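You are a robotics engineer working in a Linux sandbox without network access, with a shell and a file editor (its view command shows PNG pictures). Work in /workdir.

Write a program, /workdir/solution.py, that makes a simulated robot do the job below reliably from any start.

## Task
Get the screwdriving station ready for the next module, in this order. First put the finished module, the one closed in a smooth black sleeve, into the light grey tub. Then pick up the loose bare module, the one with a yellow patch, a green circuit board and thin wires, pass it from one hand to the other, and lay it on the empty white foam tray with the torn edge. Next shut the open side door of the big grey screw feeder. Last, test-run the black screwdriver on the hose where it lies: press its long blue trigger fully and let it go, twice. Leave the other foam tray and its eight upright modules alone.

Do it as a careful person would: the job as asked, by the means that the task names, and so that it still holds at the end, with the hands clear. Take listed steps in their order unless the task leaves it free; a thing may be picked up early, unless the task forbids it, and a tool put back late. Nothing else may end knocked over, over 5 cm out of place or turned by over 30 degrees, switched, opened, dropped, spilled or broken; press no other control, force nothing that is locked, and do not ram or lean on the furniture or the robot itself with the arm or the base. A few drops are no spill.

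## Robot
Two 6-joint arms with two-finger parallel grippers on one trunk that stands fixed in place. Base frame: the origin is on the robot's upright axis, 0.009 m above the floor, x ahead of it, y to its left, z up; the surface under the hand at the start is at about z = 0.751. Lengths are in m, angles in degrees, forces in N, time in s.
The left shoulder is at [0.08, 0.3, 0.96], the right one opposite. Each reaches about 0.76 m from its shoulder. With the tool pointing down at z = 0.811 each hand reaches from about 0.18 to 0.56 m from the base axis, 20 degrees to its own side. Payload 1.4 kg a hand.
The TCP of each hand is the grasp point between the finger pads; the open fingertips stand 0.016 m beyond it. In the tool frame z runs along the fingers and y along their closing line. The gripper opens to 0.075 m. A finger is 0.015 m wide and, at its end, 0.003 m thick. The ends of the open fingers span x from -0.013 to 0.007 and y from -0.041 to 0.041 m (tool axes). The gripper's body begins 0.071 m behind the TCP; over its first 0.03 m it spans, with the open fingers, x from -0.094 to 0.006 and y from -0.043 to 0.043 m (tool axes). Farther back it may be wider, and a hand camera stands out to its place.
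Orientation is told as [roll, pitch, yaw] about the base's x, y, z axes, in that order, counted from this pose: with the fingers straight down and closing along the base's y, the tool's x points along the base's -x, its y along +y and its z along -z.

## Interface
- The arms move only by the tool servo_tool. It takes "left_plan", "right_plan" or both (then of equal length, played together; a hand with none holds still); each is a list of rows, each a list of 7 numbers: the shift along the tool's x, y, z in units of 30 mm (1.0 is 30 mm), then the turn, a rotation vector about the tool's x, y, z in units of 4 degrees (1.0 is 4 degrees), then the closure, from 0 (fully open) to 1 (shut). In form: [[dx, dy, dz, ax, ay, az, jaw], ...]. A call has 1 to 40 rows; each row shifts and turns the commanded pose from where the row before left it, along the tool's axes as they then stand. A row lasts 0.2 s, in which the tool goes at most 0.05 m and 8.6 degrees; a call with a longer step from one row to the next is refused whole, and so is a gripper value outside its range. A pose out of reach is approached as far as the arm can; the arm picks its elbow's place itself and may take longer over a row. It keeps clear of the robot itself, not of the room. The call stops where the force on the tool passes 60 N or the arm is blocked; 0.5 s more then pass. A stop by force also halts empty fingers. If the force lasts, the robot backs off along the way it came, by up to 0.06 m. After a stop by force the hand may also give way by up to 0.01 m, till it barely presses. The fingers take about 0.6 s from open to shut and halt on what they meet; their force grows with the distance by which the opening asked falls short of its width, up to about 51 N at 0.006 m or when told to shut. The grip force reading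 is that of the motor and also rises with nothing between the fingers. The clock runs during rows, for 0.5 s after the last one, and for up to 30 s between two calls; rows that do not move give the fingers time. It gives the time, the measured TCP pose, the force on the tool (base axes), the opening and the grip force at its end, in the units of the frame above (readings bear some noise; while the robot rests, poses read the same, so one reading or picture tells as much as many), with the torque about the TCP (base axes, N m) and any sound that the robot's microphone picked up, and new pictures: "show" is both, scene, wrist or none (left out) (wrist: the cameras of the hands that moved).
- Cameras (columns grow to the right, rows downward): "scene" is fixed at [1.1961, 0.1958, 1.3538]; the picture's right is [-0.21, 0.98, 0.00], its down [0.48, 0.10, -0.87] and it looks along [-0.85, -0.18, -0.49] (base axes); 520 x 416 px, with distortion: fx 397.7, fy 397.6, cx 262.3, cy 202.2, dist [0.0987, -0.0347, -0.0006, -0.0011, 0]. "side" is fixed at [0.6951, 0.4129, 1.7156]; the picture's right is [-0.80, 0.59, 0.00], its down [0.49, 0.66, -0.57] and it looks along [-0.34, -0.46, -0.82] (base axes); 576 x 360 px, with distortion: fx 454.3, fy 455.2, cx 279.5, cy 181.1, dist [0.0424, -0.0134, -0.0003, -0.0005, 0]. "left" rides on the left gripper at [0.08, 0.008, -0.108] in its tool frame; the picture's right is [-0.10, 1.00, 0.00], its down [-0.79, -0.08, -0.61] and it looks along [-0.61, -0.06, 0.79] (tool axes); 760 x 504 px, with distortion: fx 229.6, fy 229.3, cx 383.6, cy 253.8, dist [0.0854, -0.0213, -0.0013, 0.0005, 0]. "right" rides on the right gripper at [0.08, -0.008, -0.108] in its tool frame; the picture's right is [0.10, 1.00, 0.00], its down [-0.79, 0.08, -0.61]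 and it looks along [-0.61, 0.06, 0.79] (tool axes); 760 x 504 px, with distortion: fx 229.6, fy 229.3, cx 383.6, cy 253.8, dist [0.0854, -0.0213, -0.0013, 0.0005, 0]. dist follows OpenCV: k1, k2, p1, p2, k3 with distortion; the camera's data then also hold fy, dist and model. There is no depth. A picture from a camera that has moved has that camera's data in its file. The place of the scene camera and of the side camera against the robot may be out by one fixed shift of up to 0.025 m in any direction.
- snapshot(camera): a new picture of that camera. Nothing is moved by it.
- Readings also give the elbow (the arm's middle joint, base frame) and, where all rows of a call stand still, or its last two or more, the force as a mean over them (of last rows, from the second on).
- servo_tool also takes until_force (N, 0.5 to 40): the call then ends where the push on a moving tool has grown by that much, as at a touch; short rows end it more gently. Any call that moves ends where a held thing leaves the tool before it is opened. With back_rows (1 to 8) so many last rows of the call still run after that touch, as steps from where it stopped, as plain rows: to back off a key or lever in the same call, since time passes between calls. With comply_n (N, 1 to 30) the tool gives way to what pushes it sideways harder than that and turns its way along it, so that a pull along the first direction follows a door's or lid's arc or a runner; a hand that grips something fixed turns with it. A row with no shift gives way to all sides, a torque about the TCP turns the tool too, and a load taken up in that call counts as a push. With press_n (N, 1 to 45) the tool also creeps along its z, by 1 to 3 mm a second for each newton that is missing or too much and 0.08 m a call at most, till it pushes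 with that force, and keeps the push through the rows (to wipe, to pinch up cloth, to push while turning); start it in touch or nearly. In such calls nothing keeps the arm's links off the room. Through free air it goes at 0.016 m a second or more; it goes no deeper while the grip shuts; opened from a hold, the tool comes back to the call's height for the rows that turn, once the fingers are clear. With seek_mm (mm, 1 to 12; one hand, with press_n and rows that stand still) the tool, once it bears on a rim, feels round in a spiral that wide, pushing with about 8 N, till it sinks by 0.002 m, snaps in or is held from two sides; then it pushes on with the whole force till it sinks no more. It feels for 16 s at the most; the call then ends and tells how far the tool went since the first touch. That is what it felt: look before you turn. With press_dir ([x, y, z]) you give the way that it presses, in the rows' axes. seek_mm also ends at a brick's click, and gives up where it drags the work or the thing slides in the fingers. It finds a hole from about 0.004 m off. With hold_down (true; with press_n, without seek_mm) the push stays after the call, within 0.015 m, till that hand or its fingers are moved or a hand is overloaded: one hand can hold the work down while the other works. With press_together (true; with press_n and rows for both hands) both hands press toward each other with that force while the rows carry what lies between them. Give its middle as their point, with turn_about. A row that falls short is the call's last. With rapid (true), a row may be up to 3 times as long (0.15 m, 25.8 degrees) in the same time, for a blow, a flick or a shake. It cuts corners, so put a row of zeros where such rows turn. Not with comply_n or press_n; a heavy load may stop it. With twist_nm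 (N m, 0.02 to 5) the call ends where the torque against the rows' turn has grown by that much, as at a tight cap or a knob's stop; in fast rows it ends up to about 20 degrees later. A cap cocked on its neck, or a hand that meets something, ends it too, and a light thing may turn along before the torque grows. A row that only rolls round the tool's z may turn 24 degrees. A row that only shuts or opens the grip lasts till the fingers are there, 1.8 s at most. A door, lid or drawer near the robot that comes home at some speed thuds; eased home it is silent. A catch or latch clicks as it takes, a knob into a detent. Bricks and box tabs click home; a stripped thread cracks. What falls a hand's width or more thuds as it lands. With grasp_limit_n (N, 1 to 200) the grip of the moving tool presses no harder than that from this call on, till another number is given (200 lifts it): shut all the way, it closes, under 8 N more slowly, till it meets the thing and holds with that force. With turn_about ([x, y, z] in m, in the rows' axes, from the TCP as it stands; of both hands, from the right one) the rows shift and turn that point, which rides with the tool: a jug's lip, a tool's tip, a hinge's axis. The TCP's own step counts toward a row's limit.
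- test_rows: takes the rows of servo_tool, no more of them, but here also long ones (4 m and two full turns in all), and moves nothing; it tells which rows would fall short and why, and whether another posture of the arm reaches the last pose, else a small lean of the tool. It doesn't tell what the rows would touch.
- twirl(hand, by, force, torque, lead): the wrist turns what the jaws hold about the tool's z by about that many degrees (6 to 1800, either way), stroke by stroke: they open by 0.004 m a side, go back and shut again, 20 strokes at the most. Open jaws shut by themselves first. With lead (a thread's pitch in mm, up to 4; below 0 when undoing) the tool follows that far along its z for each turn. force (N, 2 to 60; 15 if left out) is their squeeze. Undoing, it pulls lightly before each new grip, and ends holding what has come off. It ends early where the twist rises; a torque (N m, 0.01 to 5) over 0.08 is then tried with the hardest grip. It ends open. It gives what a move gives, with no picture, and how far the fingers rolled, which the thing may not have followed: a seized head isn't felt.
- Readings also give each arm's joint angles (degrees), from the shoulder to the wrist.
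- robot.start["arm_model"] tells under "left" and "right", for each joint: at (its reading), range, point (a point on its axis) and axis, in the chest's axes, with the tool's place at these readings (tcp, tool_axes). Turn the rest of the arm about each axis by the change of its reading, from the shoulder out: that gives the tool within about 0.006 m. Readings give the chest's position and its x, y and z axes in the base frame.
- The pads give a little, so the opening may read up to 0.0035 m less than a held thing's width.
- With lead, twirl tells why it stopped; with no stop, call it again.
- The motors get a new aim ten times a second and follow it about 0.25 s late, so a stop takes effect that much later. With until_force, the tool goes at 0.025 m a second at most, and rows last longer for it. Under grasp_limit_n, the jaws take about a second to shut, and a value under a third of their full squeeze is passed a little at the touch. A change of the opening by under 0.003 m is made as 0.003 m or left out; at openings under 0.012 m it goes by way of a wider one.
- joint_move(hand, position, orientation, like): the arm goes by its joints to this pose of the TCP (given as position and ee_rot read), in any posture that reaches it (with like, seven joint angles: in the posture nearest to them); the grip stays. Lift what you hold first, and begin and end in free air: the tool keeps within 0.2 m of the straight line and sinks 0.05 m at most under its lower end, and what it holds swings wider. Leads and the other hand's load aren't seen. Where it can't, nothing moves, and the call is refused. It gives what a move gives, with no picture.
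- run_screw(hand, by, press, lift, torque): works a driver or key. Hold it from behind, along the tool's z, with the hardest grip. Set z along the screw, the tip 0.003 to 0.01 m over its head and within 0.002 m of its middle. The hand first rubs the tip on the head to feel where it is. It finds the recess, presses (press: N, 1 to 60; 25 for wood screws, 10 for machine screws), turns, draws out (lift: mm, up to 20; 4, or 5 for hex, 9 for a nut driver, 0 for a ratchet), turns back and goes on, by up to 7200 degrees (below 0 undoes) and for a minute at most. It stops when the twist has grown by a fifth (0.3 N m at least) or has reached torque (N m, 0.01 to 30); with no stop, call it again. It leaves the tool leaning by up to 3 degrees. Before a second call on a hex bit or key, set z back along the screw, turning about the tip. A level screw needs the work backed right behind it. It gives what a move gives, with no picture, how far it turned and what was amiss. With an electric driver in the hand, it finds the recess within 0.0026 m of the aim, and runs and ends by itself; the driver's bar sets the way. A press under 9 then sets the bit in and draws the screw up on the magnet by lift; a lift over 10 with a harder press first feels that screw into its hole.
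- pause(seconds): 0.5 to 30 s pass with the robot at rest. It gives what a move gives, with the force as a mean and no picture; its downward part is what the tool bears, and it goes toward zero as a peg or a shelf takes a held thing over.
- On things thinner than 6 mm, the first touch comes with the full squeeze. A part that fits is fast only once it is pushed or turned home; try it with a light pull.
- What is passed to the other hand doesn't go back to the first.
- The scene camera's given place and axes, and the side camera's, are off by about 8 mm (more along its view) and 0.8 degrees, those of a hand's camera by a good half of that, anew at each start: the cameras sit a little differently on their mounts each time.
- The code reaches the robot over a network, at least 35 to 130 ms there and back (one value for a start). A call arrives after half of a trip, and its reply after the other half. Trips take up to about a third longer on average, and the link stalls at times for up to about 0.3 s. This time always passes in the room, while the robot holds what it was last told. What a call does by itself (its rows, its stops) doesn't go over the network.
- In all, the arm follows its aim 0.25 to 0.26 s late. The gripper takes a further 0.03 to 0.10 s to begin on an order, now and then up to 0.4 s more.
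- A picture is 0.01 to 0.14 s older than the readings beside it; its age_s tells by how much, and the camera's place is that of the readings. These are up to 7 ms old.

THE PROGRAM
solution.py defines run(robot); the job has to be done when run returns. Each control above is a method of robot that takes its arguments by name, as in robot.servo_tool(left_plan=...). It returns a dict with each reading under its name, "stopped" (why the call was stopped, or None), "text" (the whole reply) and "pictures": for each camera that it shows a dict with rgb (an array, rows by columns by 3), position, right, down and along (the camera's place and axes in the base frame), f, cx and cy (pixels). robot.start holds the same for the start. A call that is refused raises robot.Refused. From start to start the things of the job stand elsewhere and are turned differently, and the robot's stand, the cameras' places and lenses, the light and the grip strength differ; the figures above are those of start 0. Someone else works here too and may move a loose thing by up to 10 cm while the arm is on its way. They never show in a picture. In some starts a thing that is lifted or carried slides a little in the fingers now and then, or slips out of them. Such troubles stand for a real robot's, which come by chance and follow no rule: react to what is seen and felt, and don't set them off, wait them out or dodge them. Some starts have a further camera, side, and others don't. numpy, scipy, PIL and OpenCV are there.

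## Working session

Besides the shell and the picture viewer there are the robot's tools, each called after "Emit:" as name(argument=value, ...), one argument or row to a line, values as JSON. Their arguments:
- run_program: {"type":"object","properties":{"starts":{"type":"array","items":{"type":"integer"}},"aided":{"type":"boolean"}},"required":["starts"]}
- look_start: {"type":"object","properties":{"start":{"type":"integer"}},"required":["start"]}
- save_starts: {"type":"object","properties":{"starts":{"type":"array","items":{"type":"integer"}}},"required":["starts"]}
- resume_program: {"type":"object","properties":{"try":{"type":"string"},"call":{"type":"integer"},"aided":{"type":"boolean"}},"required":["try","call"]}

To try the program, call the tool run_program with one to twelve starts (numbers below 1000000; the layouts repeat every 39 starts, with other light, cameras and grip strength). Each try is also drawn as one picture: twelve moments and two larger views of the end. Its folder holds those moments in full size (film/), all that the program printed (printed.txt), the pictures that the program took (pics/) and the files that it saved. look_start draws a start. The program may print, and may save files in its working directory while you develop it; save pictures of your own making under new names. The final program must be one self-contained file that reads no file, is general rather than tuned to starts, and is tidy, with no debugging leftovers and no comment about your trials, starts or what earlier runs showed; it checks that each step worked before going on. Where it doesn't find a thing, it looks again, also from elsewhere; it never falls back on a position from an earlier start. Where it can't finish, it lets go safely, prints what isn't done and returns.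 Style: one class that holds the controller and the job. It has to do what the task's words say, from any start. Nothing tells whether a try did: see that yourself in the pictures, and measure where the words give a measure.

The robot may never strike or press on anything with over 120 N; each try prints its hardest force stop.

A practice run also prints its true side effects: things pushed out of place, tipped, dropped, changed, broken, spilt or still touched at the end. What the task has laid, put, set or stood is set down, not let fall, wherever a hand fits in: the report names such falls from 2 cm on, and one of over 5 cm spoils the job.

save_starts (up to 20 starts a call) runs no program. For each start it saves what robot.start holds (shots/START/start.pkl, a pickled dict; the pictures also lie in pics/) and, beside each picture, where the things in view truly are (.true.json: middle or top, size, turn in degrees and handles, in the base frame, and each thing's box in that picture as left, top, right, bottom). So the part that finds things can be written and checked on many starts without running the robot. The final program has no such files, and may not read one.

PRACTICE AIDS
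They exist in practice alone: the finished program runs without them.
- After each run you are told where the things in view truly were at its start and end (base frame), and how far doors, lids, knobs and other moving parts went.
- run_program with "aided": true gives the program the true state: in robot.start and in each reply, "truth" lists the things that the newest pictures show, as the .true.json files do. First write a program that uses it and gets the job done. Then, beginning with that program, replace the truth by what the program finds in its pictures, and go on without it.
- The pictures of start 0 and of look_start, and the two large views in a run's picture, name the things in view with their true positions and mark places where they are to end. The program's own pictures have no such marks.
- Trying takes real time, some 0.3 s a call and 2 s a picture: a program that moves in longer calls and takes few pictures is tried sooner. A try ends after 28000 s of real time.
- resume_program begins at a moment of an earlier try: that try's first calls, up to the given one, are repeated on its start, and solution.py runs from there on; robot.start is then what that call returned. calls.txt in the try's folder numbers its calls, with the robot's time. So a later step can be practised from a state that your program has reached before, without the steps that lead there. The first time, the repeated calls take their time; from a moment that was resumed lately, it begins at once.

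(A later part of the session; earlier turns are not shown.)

Emit:
run_program(
  starts=[868313,209378,217447,944338,899428,833581,759527,652186],
)

```text
start 868313: the program ran to its end; ended at 337 s after 159 calls; force stops 0; side effects: none; picture: runs/043_start868313/film.png
truly, at the start (base frame, m): sleeved module middle [0.38, -0.187, 0.771], turned -64.0 degrees; pass tub middle [0.398, -0.013, 0.779], turned 173.0 degrees; electronics module middle [0.289, -0.126, 0.772], turned -165.0 degrees; torn foam tray middle [0.692, 0.001, 0.77], turned -157.0 degrees; separator door middle [0.652, -0.296, 0.977], turned to 47.0 degrees (shut 0.0, open 110.0); screwdriver trigger middle [0.457, -0.355, 0.806], turned to -0.0 degrees (shut 0.0, open 3.0); screwdriver direction switch middle [0.406, -0.388, 0.803], slid to -0.004 (shut -0.004, open 0.004); auto-feed screwdriver middle [0.502, -0.307, 0.785], turned -144.0 degrees; clear screw tube middle [0.519, -0.355, 0.826]; screwdriver hose bundle middle [0.52, -0.46, 0.77]; vibration dial middle [0.622, -0.41, 1.071], turned to 0.0 degrees (shut -110.0, open 110.0); feeder power switch middle [0.592, -0.479, 1.078], turned to 24.0 degrees (shut -24.0, open 24.0); round sticker middle [0.627, 0.077, 0.763], turned -24.0 degrees; screw feeder middle [0.724, -0.463, 0.913], turned -177.0 degrees; tape strip middle [0.577, 0.016, 0.763], turned -94.0 degrees; counter reset button middle [0.66, -0.47, 1.065], slid to -0.0 (shut 0.0, open 0.002)
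truly, at the end (base frame, m): sleeved module middle [0.398, -0.015, 0.775], turned 90.0 degrees; pass tub middle [0.398, -0.013, 0.779], turned 173.0 degrees; electronics module middle [0.701, -0.004, 0.786], turned -21.0 degrees; torn foam tray middle [0.693, 0.001, 0.77], turned -157.0 degrees; separator door middle [0.635, -0.343, 0.977], turned to 0.0 degrees (shut 0.0, open 110.0); screwdriver trigger middle [0.457, -0.355, 0.806], turned to -0.0 degrees (shut 0.0, open 3.0); screwdriver direction switch middle [0.406, -0.388, 0.803], slid to -0.004 (shut -0.004, open 0.004); clear screw tube middle [0.519, -0.355, 0.826]; auto-feed screwdriver middle [0.502, -0.307, 0.785], turned -144.0 degrees; screwdriver hose bundle middle [0.52, -0.46, 0.77]; feeder power switch middle [0.592, -0.479, 1.078], turned to 24.0 degrees (shut -24.0, open 24.0); vibration dial middle [0.622, -0.41, 1.071], turned to -0.0 degrees (shut -110.0, open 110.0)
truly, parts that move: separator door turns from 0 (shut) to 110 (open) degrees: 47 at the start, 0 to 47 on the way, 0 at the end; screwdriver trigger turns from 0 (shut) to 3 (open) degrees: -0 at the start, -0 to 3.4 on the way, -0 at the end; screwdriver direction switch slides from -4 (shut) to 4 (open) mm: -4 at the start, -4 to -4 on the way, -4 at the end; vibration dial turns from -110 (shut) to 110 (open) degrees: 0 at the start, 0 to 0 on the way, -0 at the end; feeder power switch turns from -24 (shut) to 24 (open) degrees: 24 at the start, 24 to 24 on the way, 24 at the end; counter reset button slides from 0 (shut) to 2 (open) mm: -0 at the start, -0 to -0 on the way, -0 at the end; manual feed button slides from 0 (shut) to 2 (open) mm: -0 at the start, -0 to -0 on the way, -0 at the end; change bit button slides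 from 0 (shut) to 2 (open) mm: -0 at the start, -0 to -0 on the way, -0 at the end
The job is done.

start 209378: the program ran to its end; ended at 291 s after 150 calls; force stops 0; side effects: none; picture: runs/043_start209378/film.png
truly, at the start (base frame, m): sleeved module middle [0.361, -0.068, 0.763], turned -59.0 degrees; pass tub middle [0.464, 0.275, 0.771], turned 92.0 degrees; electronics module middle [0.428, 0.141, 0.763], turned -45.0 degrees; torn foam tray middle [0.692, 0.097, 0.761], turned -69.0 degrees; separator door middle [0.641, -0.153, 0.968], turned to 48.1 degrees (shut 0.0, open 110.0); screwdriver trigger middle [0.452, -0.228, 0.797], turned to -0.0 degrees (shut 0.0, open 3.0); screwdriver direction switch middle [0.403, -0.265, 0.794], slid to -0.004 (shut -0.004, open 0.004); auto-feed screwdriver middle [0.492, -0.177, 0.776], turned -139.0 degrees; clear screw tube middle [0.513, -0.223, 0.817]; tape strip middle [0.541, 0.151, 0.754], turned -90.0 degrees; round sticker middle [0.587, 0.216, 0.754], turned -19.0 degrees; screwdriver hose bundle middle [0.541, -0.335, 0.762]; feeder power switch middle [0.595, -0.341, 1.069], turned to 24.0 degrees (shut -24.0, open 24.0); vibration dial middle [0.62, -0.27, 1.062], turned to 0.0 degrees (shut -110.0, open 110.0); counter reset button middle [0.663, -0.327, 1.056], slid to -0.0 (shut 0.0, open 0.002); screw feeder middle [0.726, -0.314, 0.904], turned -173.0 degrees
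truly, at the end (base frame, m): sleeved module middle [0.468, 0.276, 0.767], turned 1.0 degrees; pass tub middle [0.464, 0.275, 0.771], turned 92.0 degrees; electronics module middle [0.705, 0.104, 0.777], turned -29.0 degrees; torn foam tray middle [0.692, 0.097, 0.761], turned -69.0 degrees; separator door middle [0.628, -0.203, 0.968], turned to -0.0 degrees (shut 0.0, open 110.0); screwdriver trigger middle [0.452, -0.228, 0.797], turned to -0.0 degrees (shut 0.0, open 3.0); screwdriver direction switch middle [0.403, -0.265, 0.794], slid to -0.004 (shut -0.004, open 0.004); screwdriver hose bundle middle [0.541, -0.335, 0.762]; feeder power switch middle [0.595, -0.341, 1.069], turned to 24.0 degrees (shut -24.0, open 24.0); clear screw tube middle [0.513, -0.223, 0.817]; auto-feed screwdriver middle [0.492, -0.177, 0.776], turned -139.0 degrees; module holder middle [0.512, 0.724, 0.769], turned -86.0 degrees
truly, parts that move: separator door turns from 0 (shut) to 110 (open) degrees: 48.1 at the start, -0 to 48.1 on the way, -0 at the end; screwdriver trigger turns from 0 (shut) to 3 (open) degrees: -0 at the start, -0 to 3.4 on the way, -0 at the end; screwdriver direction switch slides from -4 (shut) to 4 (open) mm: -4 at the start, -4 to -4 on the way, -4 at the end; feeder power switch turns from -24 (shut) to 24 (open) degrees: 24 at the start, 24 to 24 on the way, 24 at the end; vibration dial turns from -110 (shut) to 110 (open) degrees: 0 at the start, 0 to 0 on the way, -0 at the end; counter reset button slides from 0 (shut) to 2 (open) mm: -0 at the start, -0 to -0 on the way, -0 at the end; manual feed button slides from 0 (shut) to 2 (open) mm: -0 at the start, -0 to -0 on the way, -0 at the end; change bit button slides from 0 (shut) to 2 (open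) mm: -0 at the start, -0 to -0 on the way, -0 at the end
The job is done.

start 217447: the program ran to its end; ended at 265 s after 138 calls; force stops 0; side effects: none; picture: runs/043_start217447/film.png
truly, at the start (base frame, m): sleeved module middle [0.316, 0.046, 0.777], turned -66.0 degrees; pass tub middle [0.48, 0.314, 0.786], turned 76.0 degrees; electronics module middle [0.435, 0.143, 0.777], turned -136.0 degrees; torn foam tray middle [0.729, 0.129, 0.775], turned -49.0 degrees; separator door middle [0.576, -0.082, 0.982], turned to 34.0 degrees (shut 0.0, open 110.0); screwdriver trigger middle [0.388, -0.124, 0.811], turned to -0.0 degrees (shut 0.0, open 3.0); screwdriver direction switch middle [0.336, -0.155, 0.808], slid to -0.004 (shut -0.004, open 0.004); tape strip middle [0.52, 0.243, 0.769], turned -96.0 degrees; screwdriver hose bundle middle [0.465, -0.253, 0.776]; round sticker middle [0.572, 0.303, 0.769], turned -26.0 degrees; clear screw tube middle [0.45, -0.125, 0.831]; auto-feed screwdriver middle [0.434, -0.077, 0.79], turned -146.0 degrees; feeder power switch middle [0.518, -0.252, 1.083], turned to 24.0 degrees (shut -24.0, open 24.0); vibration dial middle [0.551, -0.184, 1.077], turned to 0.0 degrees (shut -110.0, open 110.0); screw feeder middle [0.652, -0.24, 0.918], turned -179.0 degrees; counter reset button middle [0.587, -0.246, 1.07], slid to -0.0 (shut 0.0, open 0.002)
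truly, at the end (base frame, m): sleeved module middle [0.486, 0.31, 0.781], turned -9.0 degrees; pass tub middle [0.48, 0.314, 0.786], turned 76.0 degrees; electronics module middle [0.738, 0.143, 0.791], turned -16.0 degrees; torn foam tray middle [0.729, 0.129, 0.775], turned -49.0 degrees; separator door middle [0.566, -0.118, 0.982], turned to 0.0 degrees (shut 0.0, open 110.0); screwdriver trigger middle [0.388, -0.124, 0.811], turned to -0.0 degrees (shut 0.0, open 3.0); screwdriver direction switch middle [0.336, -0.155, 0.808], slid to -0.004 (shut -0.004, open 0.004); feeder power switch middle [0.518, -0.252, 1.083], turned to 24.0 degrees (shut -24.0, open 24.0); screwdriver hose bundle middle [0.464, -0.253, 0.776]; tape strip middle [0.52, 0.243, 0.769], turned -96.0 degrees; counter reset button middle [0.587, -0.246, 1.07], slid to -0.0 (shut 0.0, open 0.002)
truly, parts that move: separator door turns from 0 (shut) to 110 (open) degrees: 34 at the start, 0 to 34 on the way, 0 at the end; screwdriver trigger turns from 0 (shut) to 3 (open) degrees: -0 at the start, -0 to 3.4 on the way, -0 at the end; screwdriver direction switch slides from -4 (shut) to 4 (open) mm: -4 at the start, -4 to -4 on the way, -4 at the end; feeder power switch turns from -24 (shut) to 24 (open) degrees: 24 at the start, 24 to 24 on the way, 24 at the end; vibration dial turns from -110 (shut) to 110 (open) degrees: 0 at the start, 0 to 0 on the way, -0 at the end; counter reset button slides from 0 (shut) to 2 (open) mm: -0 at the start, -0 to -0 on the way, -0 at the end; manual feed button slides from 0 (shut) to 2 (open) mm: -0 at the start, -0 to -0 on the way, -0 at the end; change bit button slides from 0 (shut) to 2 (open) mm: -0 at the start, -0 to -0 on the way, -0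 at the end
The job is done.

start 944338: the program ran to its end; ended at 308 s after 164 calls; force stops 0; side effects: none; picture: runs/043_start944338/film.png
truly, at the start (base frame, m): sleeved module middle [0.381, 0.238, 0.774], turned -13.0 degrees; pass tub middle [0.207, 0.547, 0.782], turned -105.0 degrees; electronics module middle [0.285, 0.314, 0.775], turned 25.0 degrees; torn foam tray middle [0.495, 0.593, 0.773], turned -13.0 degrees; separator door middle [0.639, 0.373, 0.98], turned to 40.0 degrees (shut 0.0, open 110.0); screwdriver trigger middle [0.561, 0.192, 0.808], turned to -0.0 degrees (shut 0.0, open 3.0); auto-feed screwdriver middle [0.551, 0.257, 0.788], turned -93.0 degrees; clear screw tube middle [0.599, 0.24, 0.829]; screwdriver direction switch middle [0.553, 0.131, 0.806], slid to -0.004 (shut -0.004, open 0.004); tape strip middle [0.347, 0.519, 0.766], turned -43.0 degrees; round sticker middle [0.332, 0.596, 0.766], turned 27.0 degrees; screwdriver hose bundle middle [0.686, 0.169, 0.773]; vibration dial middle [0.707, 0.286, 1.074], turned to 0.0 degrees (shut -110.0, open 110.0); manual feed button middle [0.732, 0.436, 0.824], slid to -0.0 (shut 0.0, open 0.002); change bit button middle [0.731, 0.434, 0.798], slid to -0.0 (shut 0.0, open 0.002); screw feeder middle [0.812, 0.332, 0.916], turned -126.0 degrees
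truly, at the end (base frame, m): sleeved module middle [0.21, 0.544, 0.778], turned -20.0 degrees; pass tub middle [0.207, 0.547, 0.782], turned -105.0 degrees; electronics module middle [0.503, 0.613, 0.789], turned 19.0 degrees; torn foam tray middle [0.495, 0.593, 0.773], turned -13.0 degrees; separator door middle [0.663, 0.338, 0.98], turned to -0.0 degrees (shut 0.0, open 110.0); screwdriver trigger middle [0.561, 0.192, 0.808], turned to -0.0 degrees (shut 0.0, open 3.0); tape strip middle [0.347, 0.519, 0.766], turned -43.0 degrees; round sticker middle [0.332, 0.596, 0.766], turned 27.0 degrees
truly, parts that move: separator door turns from 0 (shut) to 110 (open) degrees: 40 at the start, -0 to 40 on the way, -0 at the end; screwdriver trigger turns from 0 (shut) to 3 (open) degrees: -0 at the start, -0 to 3.4 on the way, -0 at the end; screwdriver direction switch slides from -4 (shut) to 4 (open) mm: -4 at the start, -4 to -4 on the way, -4 at the end; vibration dial turns from -110 (shut) to 110 (open) degrees: 0 at the start, 0 to 0 on the way, -0 at the end; manual feed button slides from 0 (shut) to 2 (open) mm: -0 at the start, -0 to -0 on the way, -0 at the end; change bit button slides from 0 (shut) to 2 (open) mm: -0 at the start, -0 to -0 on the way, -0 at the end; feeder power switch turns from -24 (shut) to 24 (open) degrees: 24 at the start, 24 to 24 on the way, 24 at the end; counter reset button slides from 0 (shut) to 2 (open) mm: -0 at the start, -0 to -0 on the way, -0 at the end
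The job is done.

start 899428: the program ran to its end; ended at 364 s after 189 calls; force stops 0; side effects: none; picture: runs/043_start899428/film.png
truly, at the start (base frame, m): sleeved module middle [0.53, -0.074, 0.762], turned -14.0 degrees; pass tub middle [0.438, 0.268, 0.772], turned -52.0 degrees; electronics module middle [0.463, -0.024, 0.763], turned 64.0 degrees; torn foam tray middle [0.733, 0.276, 0.761], turned 63.0 degrees; separator door middle [0.79, 0.056, 0.968], turned to 40.0 degrees (shut 0.0, open 110.0); screwdriver trigger middle [0.708, -0.123, 0.796], turned to -0.0 degrees (shut 0.0, open 3.0); tape strip middle [0.501, 0.208, 0.754], turned -45.0 degrees; screwdriver direction switch middle [0.7, -0.184, 0.794], slid to -0.004 (shut -0.004, open 0.004); reject tub middle [0.31, 0.664, 0.772], turned -40.0 degrees; auto-feed screwdriver middle [0.7, -0.058, 0.776], turned -94.0 degrees; clear screw tube middle [0.747, -0.076, 0.817]
truly, at the end (base frame, m): sleeved module middle [0.441, 0.269, 0.766], turned 40.0 degrees; pass tub middle [0.438, 0.268, 0.772], turned -52.0 degrees; electronics module middle [0.731, 0.285, 0.777], turned 11.0 degrees; torn foam tray middle [0.733, 0.276, 0.761], turned 63.0 degrees; separator door middle [0.814, 0.02, 0.968], turned to 0.0 degrees (shut 0.0, open 110.0); screwdriver trigger middle [0.708, -0.123, 0.796], turned to -0.0 degrees (shut 0.0, open 3.0); module holder middle [0.073, 0.589, 0.768], turned -41.0 degrees; reject tub middle [0.31, 0.664, 0.772], turned -40.0 degrees; test button middle [0.139, 0.769, 0.816], slid to -0.0 (shut 0.0, open 0.002); module tester middle [0.144, 0.806, 0.796], turned -44.0 degrees; tape strip middle [0.501, 0.208, 0.754], turned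 -45.0 degrees
truly, parts that move: separator door turns from 0 (shut) to 110 (open) degrees: 40 at the start, -0 to 40 on the way, 0 at the end; screwdriver trigger turns from 0 (shut) to 3 (open) degrees: -0 at the start, -0 to 3.4 on the way, -0 at the end; screwdriver direction switch slides from -4 (shut) to 4 (open) mm: -4 at the start, -4 to -4 on the way, -4 at the end; tester power switch turns from -24 (shut) to 24 (open) degrees: -24 at the start, -24 to -24 on the way, -24 at the end; test button slides from 0 (shut) to 2 (open) mm: -0 at the start, -0 to -0 on the way, -0 at the end; tester lid turns from 0 (shut) to 105 (open) degrees: 105 at the start, 105 to 105 on the way, 105 at the end; belt stop button slides from 0 (shut) to 2 (open) mm: -0 at the start, -0 to -0 on the way, -0 at the end; manual feed button slides from 0 (shut) to 2 (open) mm: -0 at the start, -0 to -0 on the way, -0 at the end
The job is done.

start 833581: the program ran to its end; ended at 290 s after 151 calls; force stops 0; side effects: none; picture: runs/043_start833581/film.png
truly, at the start (base frame, m): sleeved module middle [0.34, -0.141, 0.765], turned -54.0 degrees; pass tub middle [0.416, 0.205, 0.775], turned -82.0 degrees; electronics module middle [0.291, 0.068, 0.765], turned -36.0 degrees; torn foam tray middle [0.596, 0.036, 0.764], turned 114.0 degrees; separator door middle [0.622, -0.208, 0.971], turned to 40.0 degrees (shut 0.0, open 110.0); screwdriver trigger middle [0.445, -0.293, 0.799], turned to -0.0 degrees (shut 0.0, open 3.0); screwdriver direction switch middle [0.399, -0.334, 0.796], slid to -0.004 (shut -0.004, open 0.004); auto-feed screwdriver middle [0.48, -0.238, 0.778], turned -134.0 degrees; clear screw tube middle [0.505, -0.282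, 0.82]; round sticker middle [0.539, 0.162, 0.757], turned -14.0 degrees; tape strip middle [0.499, 0.094, 0.757], turned -85.0 degrees; screwdriver hose bundle middle [0.534, -0.4, 0.764]; feeder power switch middle [0.598, -0.392, 1.071], turned to 24.0 degrees (shut -24.0, open 24.0); vibration dial middle [0.617, -0.319, 1.065], turned to 0.0 degrees (shut -110.0, open 110.0); module holder middle [0.417, 0.661, 0.773], turned -81.0 degrees; reject tub middle [0.647, 0.566, 0.775], turned -80.0 degrees
truly, at the end (base frame, m): sleeved module middle [0.417, 0.205, 0.77], turned 10.0 degrees; pass tub middle [0.416, 0.205, 0.775], turned -82.0 degrees; electronics module middle [0.599, 0.036, 0.779], turned -20.0 degrees; torn foam tray middle [0.596, 0.036, 0.764], turned 114.0 degrees; separator door middle [0.618, -0.251, 0.971], turned to -0.0 degrees (shut 0.0, open 110.0); screwdriver trigger middle [0.445, -0.293, 0.799], turned to -0.0 degrees (shut 0.0, open 3.0); screwdriver direction switch middle [0.399, -0.334, 0.797], slid to -0.004 (shut -0.004, open 0.004); module holder middle [0.417, 0.661, 0.773], turned -81.0 degrees; clear screw tube middle [0.505, -0.282, 0.82]; auto-feed screwdriver middle [0.48, -0.238, 0.778], turned -134.0 degrees; screwdriver hose bundle middle [0.534, -0.4, 0.764]; feeder power switch middle [0.598, -0.392, 1.071], turned to 24.0 degrees (shut -24.0, open 24.0); vibration dial middle [0.617, -0.319, 1.065], turned to -0.0 degrees (shut -110.0, open 110.0)
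truly, parts that move: separator door turns from 0 (shut) to 110 (open) degrees: 40 at the start, -0 to 40 on the way, -0 at the end; screwdriver trigger turns from 0 (shut) to 3 (open) degrees: -0 at the start, -0 to 3.4 on the way, -0 at the end; screwdriver direction switch slides from -4 (shut) to 4 (open) mm: -4 at the start, -4 to -4 on the way, -4 at the end; feeder power switch turns from -24 (shut) to 24 (open) degrees: 24 at the start, 24 to 24 on the way, 24 at the end; vibration dial turns from -110 (shut) to 110 (open) degrees: 0 at the start, 0 to 0 on the way, -0 at the end; counter reset button slides from 0 (shut) to 2 (open) mm: -0 at the start, -0 to -0 on the way, -0 at the end; manual feed button slides from 0 (shut) to 2 (open) mm: -0 at the start, -0 to -0 on the way, -0 at the end; change bit button slides from 0 (shut) to 2 (open) mm: -0 at the start, -0 to -0 on the way, -0 at the end
The job is done.

start 759527: the program ran to its end; ended at 326 s after 160 calls; force stops 0; side effects: none; picture: runs/043_start759527/film.png
truly, at the start (base frame, m): sleeved module middle [0.483, -0.072, 0.777], turned -20.0 degrees; pass tub middle [0.293, 0.131, 0.786], turned 162.0 degrees; electronics module middle [0.343, -0.021, 0.777], turned 115.0 degrees; torn foam tray middle [0.539, 0.148, 0.776], turned 20.0 degrees; separator door middle [0.754, 0.037, 0.983], turned to 45.6 degrees (shut 0.0, open 110.0); screwdriver trigger middle [0.655, -0.139, 0.811], turned to -0.0 degrees (shut 0.0, open 3.0); round sticker middle [0.477, 0.29, 0.769], turned 20.0 degrees; tape strip middle [0.483, 0.211, 0.769], turned -50.0 degrees; screwdriver direction switch middle [0.641, -0.198, 0.808], slid to -0.004 (shut -0.004, open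 0.004); auto-feed screwdriver middle [0.654, -0.073, 0.79], turned -100.0 degrees; clear screw tube middle [0.699, -0.096, 0.831]; screwdriver hose bundle middle [0.767, -0.184, 0.776]; reject tub middle [0.339, 0.684, 0.786], turned -46.0 degrees
truly, at the end (base frame, m): sleeved module middle [0.293, 0.136, 0.781], turned 80.0 degrees; pass tub middle [0.293, 0.131, 0.786], turned 162.0 degrees; electronics module middle [0.531, 0.161, 0.792], turned 53.0 degrees; torn foam tray middle [0.539, 0.148, 0.776], turned 20.0 degrees; separator door middle [0.775, -0.007, 0.983], turned to -0.0 degrees (shut 0.0, open 110.0); screwdriver trigger middle [0.656, -0.139, 0.811], turned to -0.0 degrees (shut 0.0, open 3.0); module holder middle [0.096, 0.634, 0.784], turned -47.0 degrees; reject tub middle [0.339, 0.684, 0.786], turned -46.0 degrees; round sticker middle [0.477, 0.29, 0.769], turned 20.0 degrees; module tester middle [0.188, 0.842, 0.811], turned -50.0 degrees; tape strip middle [0.483, 0.211, 0.769], turned -50.0 degrees
truly, parts that move: separator door turns from 0 (shut) to 110 (open) degrees: 45.6 at the start, -0 to 45.6 on the way, -0 at the end; screwdriver trigger turns from 0 (shut) to 3 (open) degrees: -0 at the start, -0 to 2.9 on the way, -0 at the end; screwdriver direction switch slides from -4 (shut) to 4 (open) mm: -4 at the start, -4 to -4 on the way, -4 at the end; tester power switch turns from -24 (shut) to 24 (open) degrees: -24 at the start, -24 to -24 on the way, -24 at the end; test button slides from 0 (shut) to 2 (open) mm: -0 at the start, -0 to -0 on the way, -0 at the end; bench lamp switch turns from -24 (shut) to 24 (open) degrees: 24 at the start, 24 to 24 on the way, 24 at the end; tester spring pins slides from 0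 (shut) to 5 (open) mm: -0 at the start, -0 to -0 on the way, -0 at the end; belt speed dial turns from -100 (shut) to 100 (open) degrees: 0 at the start, 0 to 0 on the way, 0 at the end
Setback: the bare module is not where it was.
The job is done.

start 652186: the program ran to its end; ended at 303 s after 140 calls; force stops 0; side effects: none; picture: runs/043_start652186/film.png
truly, at the start (base frame, m): sleeved module middle [0.414, -0.055, 0.762], turned -62.0 degrees; pass tub middle [0.393, 0.165, 0.771], turned -50.0 degrees; electronics module middle [0.384, 0.035, 0.762], turned 168.0 degrees; torn foam tray middle [0.694, -0.004, 0.76], turned -96.0 degrees; separator door middle [0.682, -0.164, 0.967], turned to 36.4 degrees (shut 0.0, open 110.0); screwdriver trigger middle [0.497, -0.22, 0.796], turned to -0.0 degrees (shut 0.0, open 3.0); screwdriver direction switch middle [0.446, -0.254, 0.793], slid to -0.004 (shut -0.004, open 0.004); clear screw tube middle [0.558, -0.218, 0.816]; auto-feed screwdriver middle [0.54, -0.171, 0.775], turned -142.0 degrees; screwdriver hose bundle middle [0.568, -0.332, 0.761]; tape strip middle [0.605, 0.155, 0.754], turned -93.0 degrees; round sticker middle [0.653, 0.217, 0.754], turned -22.0 degrees; feeder power switch middle [0.635, -0.34, 1.068], turned to 24.0 degrees (shut -24.0, open 24.0); vibration dial middle [0.663, -0.27, 1.062], turned to 0.0 degrees (shut -110.0, open 110.0); counter reset button middle [0.703, -0.329, 1.055], slid to -0.0 (shut 0.0, open 0.002); screw feeder middle [0.767, -0.319, 0.903], turned -175.0 degrees
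truly, at the end (base frame, m): sleeved module middle [0.395, 0.164, 0.766], turned 41.0 degrees; pass tub middle [0.393, 0.165, 0.771], turned -50.0 degrees; electronics module middle [0.706, -0.002, 0.776], turned -35.0 degrees; torn foam tray middle [0.694, -0.004, 0.76], turned -96.0 degrees; separator door middle [0.674, -0.203, 0.967], turned to -0.0 degrees (shut 0.0, open 110.0); screwdriver trigger middle [0.497, -0.22, 0.796], turned to -0.0 degrees (shut 0.0, open 3.0); screwdriver direction switch middle [0.446, -0.254, 0.793], slid to -0.004 (shut -0.004, open 0.004); screwdriver hose bundle middle [0.568, -0.332, 0.761]
truly, parts that move: separator door turns from 0 (shut) to 110 (open) degrees: 36.4 at the start, -0 to 36.4 on the way, -0 at the end; screwdriver trigger turns from 0 (shut) to 3 (open) degrees: -0 at the start, -0 to 3.4 on the way, -0 at the end; screwdriver direction switch slides from -4 (shut) to 4 (open) mm: -4 at the start, -4 to -4 on the way, -4 at the end; feeder power switch turns from -24 (shut) to 24 (open) degrees: 24 at the start, 24 to 24 on the way, 24 at the end; vibration dial turns from -110 (shut) to 110 (open) degrees: 0 at the start, 0 to 0 on the way, 0 at the end; counter reset button slides from 0 (shut) to 2 (open) mm: -0 at the start, -0 to -0 on the way, -0 at the end; manual feed button slides from 0 (shut) to 2 (open) mm: -0 at the start, -0 to -0 on the way, -0 at the end; change bit button slides from 0 (shut) to 2 (open) mm: -0 at the start, -0 to -0 on the way, -0 at the end
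The job is done.
```

View /workdir/runs/043_start759527/film.png

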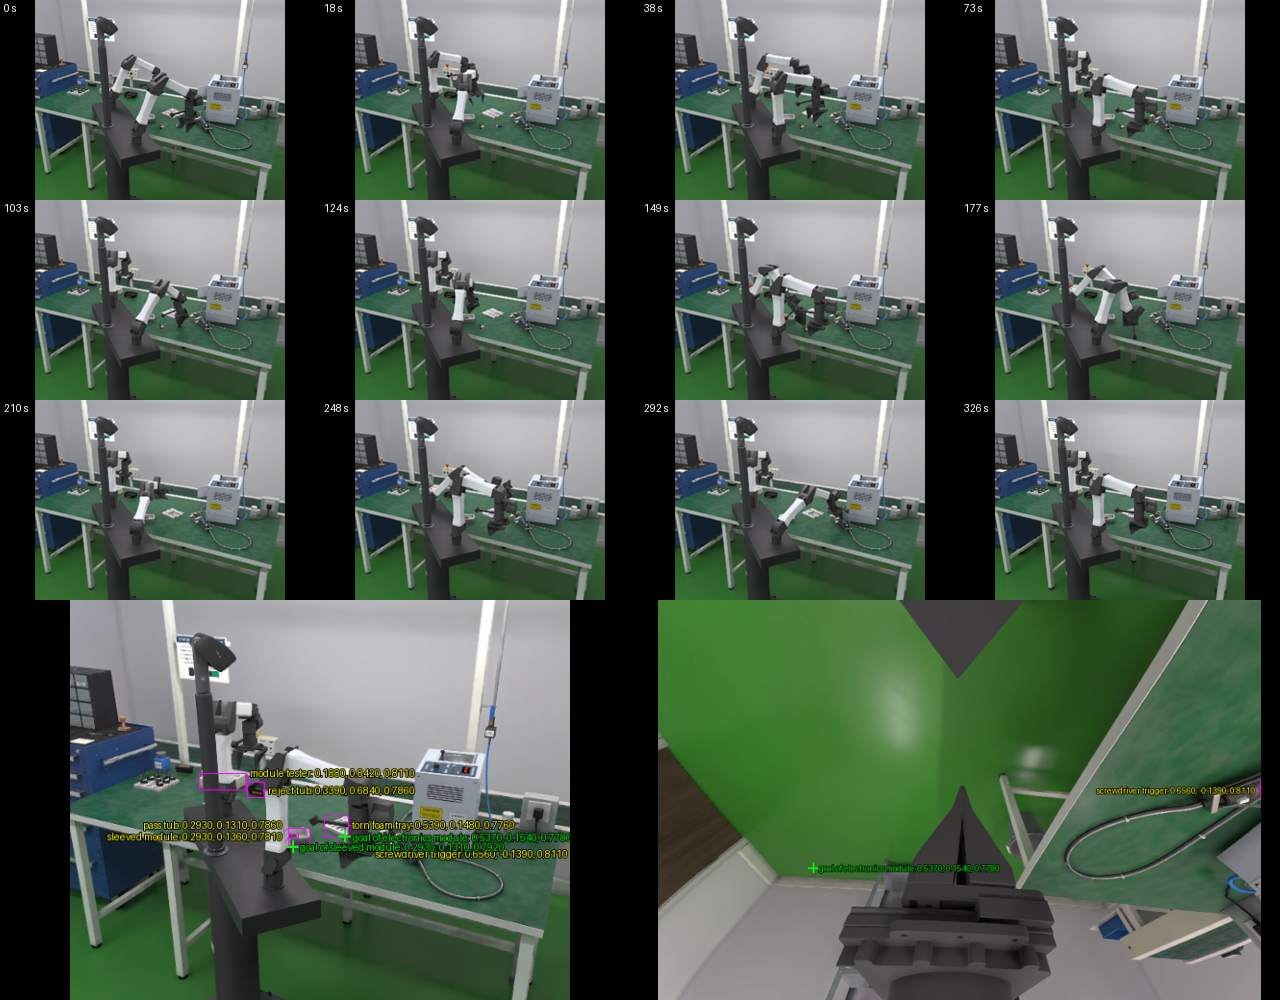

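```bash
cd /workdir; ls runs/043_start759527 runs/043_start759527/pics | head -100; cut -c1-220 runs/043_start759527/calls.txt | tail -40
```

```text
runs/043_start759527:
calls.txt
film
film.png
pics
printed.txt
solution.py

runs/043_start759527/pics:
000_left.json
000_left.png
000_right.json
000_right.png
000_scene.json
000_scene.png
000_side.json
000_side.png
007_right.json
007_right.png
009_right.json
009_right.png
012_right.json
012_right.png
014_right.json
014_right.png
017_right.json
017_right.png
019_right.json
019_right.png
021_right.json
021_right.png
025_left.json
025_left.png
027_left.json
027_left.png
030_left.json
030_left.png
032_left.json
032_left.png
034_left.json
034_left.png
037_left.json
037_left.png
039_left.json
039_left.png
044_left.json
044_left.png
048_right.json
048_right.png
052_left.json
052_left.png
056_right.json
056_right.png
066_right.json
066_right.png
072_right.json
072_right.png
075_right.json
075_right.png
079_left.json
079_left.png
082_left.json
082_left.png
084_left.json
084_left.png
086_left.json
086_left.png
098_left.json
098_left.png
101_right.json
101_right.png
103_right.json
103_right.png
105_right.json
105_right.png
118_right.json
118_right.png
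124_right.json
124_right.png
128_left.json
128_left.png
130_left.json
130_left.png
132_left.json
132_left.png
144_left.json
144_left.png
146_left.json
146_left.png
150_right.json
150_right.png
152_right.json
152_right.png
154_right.json
154_right.png
121 262.3 s servo_tool
122 262.4 s snapshot
123 264.5 s servo_tool
124 264.6 s snapshot
125 273.0 s servo_tool
126 273.1 s snapshot
127 277.1 s servo_tool
128 278.8 s servo_tool
129 279.8 s servo_tool
130 280.8 s servo_tool
131 282.4 s servo_tool
132 283.6 s servo_tool
133 284.8 s servo_tool
134 286.0 s servo_tool
135 287.2 s servo_tool
136 288.4 s servo_tool
137 289.6 s servo_tool
138 290.9 s servo_tool
139 292.1 s servo_tool
140 293.3 s servo_tool
141 294.6 s servo_tool
142 296.4 s servo_tool
143 298.6 s servo_tool
144 300.4 s servo_tool
145 301.4 s servo_tool
146 302.4 s servo_tool
147 304.0 s servo_tool
148 305.2 s servo_tool
149 306.4 s servo_tool
150 307.6 s servo_tool
151 308.9 s servo_tool
152 310.1 s servo_tool
153 311.2 s servo_tool
154 312.5 s servo_tool
155 313.7 s servo_tool
156 314.9 s servo_tool
157 316.1 s servo_tool
158 318.0 s servo_tool
159 320.2 s servo_tool
160 326.0 s servo_tool
```

```bash
cd /workdir && grep -n "    def " solution.py | tr -s ' ' | cut -c1-110 | tr '\n' ';' | fold -w 4000; echo; sed -n '/def test_run\|def trigger/,$p' solution.py | head -5
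```

```text
310: def __init__(self, robot):;334: def read_arm_model(self, hand):;358: def read_pose(self, hand):;362: def read_joints(self, hand):;366: def links(self, hand, joints):;377: def joint_error(self, hand, joints, errors=None):;388: def joints(self, hand):;393: def tool(self, hand, joints=None):;398: def leverage(self, hand, joints):;404: def solve(self, hand, poses):;428: def balls(self, hand, joints, opening, load=None):;452: def gaps(self, points):;466: def room(self, spots, ignored=None):;471: def clearance(self, hand, joints, opening=None, touch=(), parked=False):;494: def cheapest(self, costs, stops, opening=None, touch=(), least=0.002, parked=None):;524: def width(self, hand):;527: def send(self, hand, poses, **options):;550: def get_in_step(self, hand):;564: def pace(self, hand, corners, speed):;579: def follow(self, hand, corners, speed=0.2, **options):;589: def settle(self, hand, goal, tolerance=0.0015):;600: def line(self, hand, start, goal):;609: def ways(self, hand, start, goal):;636: def route(self, hand, goal):;648: def go(self, hand, goal):;656: def parking(self, hand, outward=0.85):;661: def park(self, hand):;667: def go_alone(self, hand, goal):;673: def travel(self, hand, goal):;676: def slide(self, hand, goal, speed=0.06, **options):;683: def hold_still(self, hand, rows, **options):;686: def set_fingers(self, hand, opening, force=20):;692: def take_view(self, hand):;719: def stand(self, hand, errors):;724: def camera_poses(self, hand, joints, errors):;728: def from_above(self, view, image, height=0.0):;733: def map_texture(self, view):;747: def match_textures(first, second, reach):;769: def link_view(self, index, reach, count):;782: def find_fingertips(self, hand):;806: def arm_misfit(self, hand, views, errors):;820: def mat_spots(self, view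, view_rays):;829: def adjust(self, slack, rounds):;871: def calibrate(self):;899: def look(self, hand):;912: def colour_cast(self, hand):;919: def evidence(self, view, colour):;946: def overhead(self, views, colour, height):;958: def best_views(views, points, count=6):;964: def agreement(self, parts, views, poses):;982: def likeness(self, part, views, pose):;986: def fit(self, parts, views, seeds, spread, rounds=12):;1003: def note(self, name, pose):;1008: def resting_poses(self, name, spot, face):;1016: def footprints(self, names):;1024: def map_clutter(self):;1039: def recent_views(self, name):;1043: def candidates(self, name, since):;1067: def fit_lying(self, name, views, spot, face=np.eye(3), more_parts=()):;1076: def resting_face(self, name, views, spot):;1086: def mat_around(self, name, pose):;1098: def examine(self, name, views, spot, tumbled):;1116: def find(self, name, since, tumbled=False):;1133: def find_in_holder(self, name):;1156: def is_in_holder(self, name):;1161: def mark(self, name):;1164: def share_in_sight(self, hand, tools, points):;1171: def look_at(self, spot, side=UP, hands=tuple(SIDE), outline=()):;1197: def look_around(self, hand):;1204: def close_views(self, name, points):;1212: def look_closely(self, name):;1222: def locate(self, name, closely=True):;1245: def refine(self, name, views=None):;1251: def confirm(self, hand, name):;1264: def knob_contrast(view, spots):;1276: def see_door(self):;1305: def holds(name, pose, grips, tilts=(-30, -15, 0, 10, 20, 30, 40, 48)):;1318: def giving_holds(self, pose):;1323: def receiving_holds(self, pose, tilts=(64,)):;1328: def plan_pick(self, hand, hold):;1335: def plan_drop(self, hand, hold, spots, costs, holder=None, giver=None):;1367: def plan_delivery(self, hand, hold):;1375: def free_spots(self, name):;1387: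 def plan_transfer(self, name, hands, plan_drop):;1398: def plan_shift(self, name, hands, giver=None):;1406: def reach_down(self, hand, hold, tool):;1419: def is_holding(self, hand):;1423: def check_load(self, hand):;1430: def unload(self, hand):;1439: def grip(self, hand, hold):;1449: def pick(self, hand, hold, tool):;1455: def lay_down(self, hand, plan, holder=None):;1474: def lay_aside(self, hand, gi
ver=None):;1478: def deliver(self, hand):;1488: def nudge_toward(self, name, taker):;1505: def take_to_give(self):;1527: def present(self, giver):;1543: def hand_over(self, giver):;1576: def press(self, hand, way, clicks, surplus, most):;1608: def back_off(self):;1624: def carrier(self):;1627: def survey(self):;1639: def stow_sleeved_module(self):;1657: def pass_bare_module(self):;1680: def shut_door(self):;1693: def on_arc(angles):;1729: def test_screwdriver(self):;1764: def attempt(self, action):;1773: def persist(self, step):;1786: def empty_hands(self):;1791: def finish(self):;1798: def work(self):;
```

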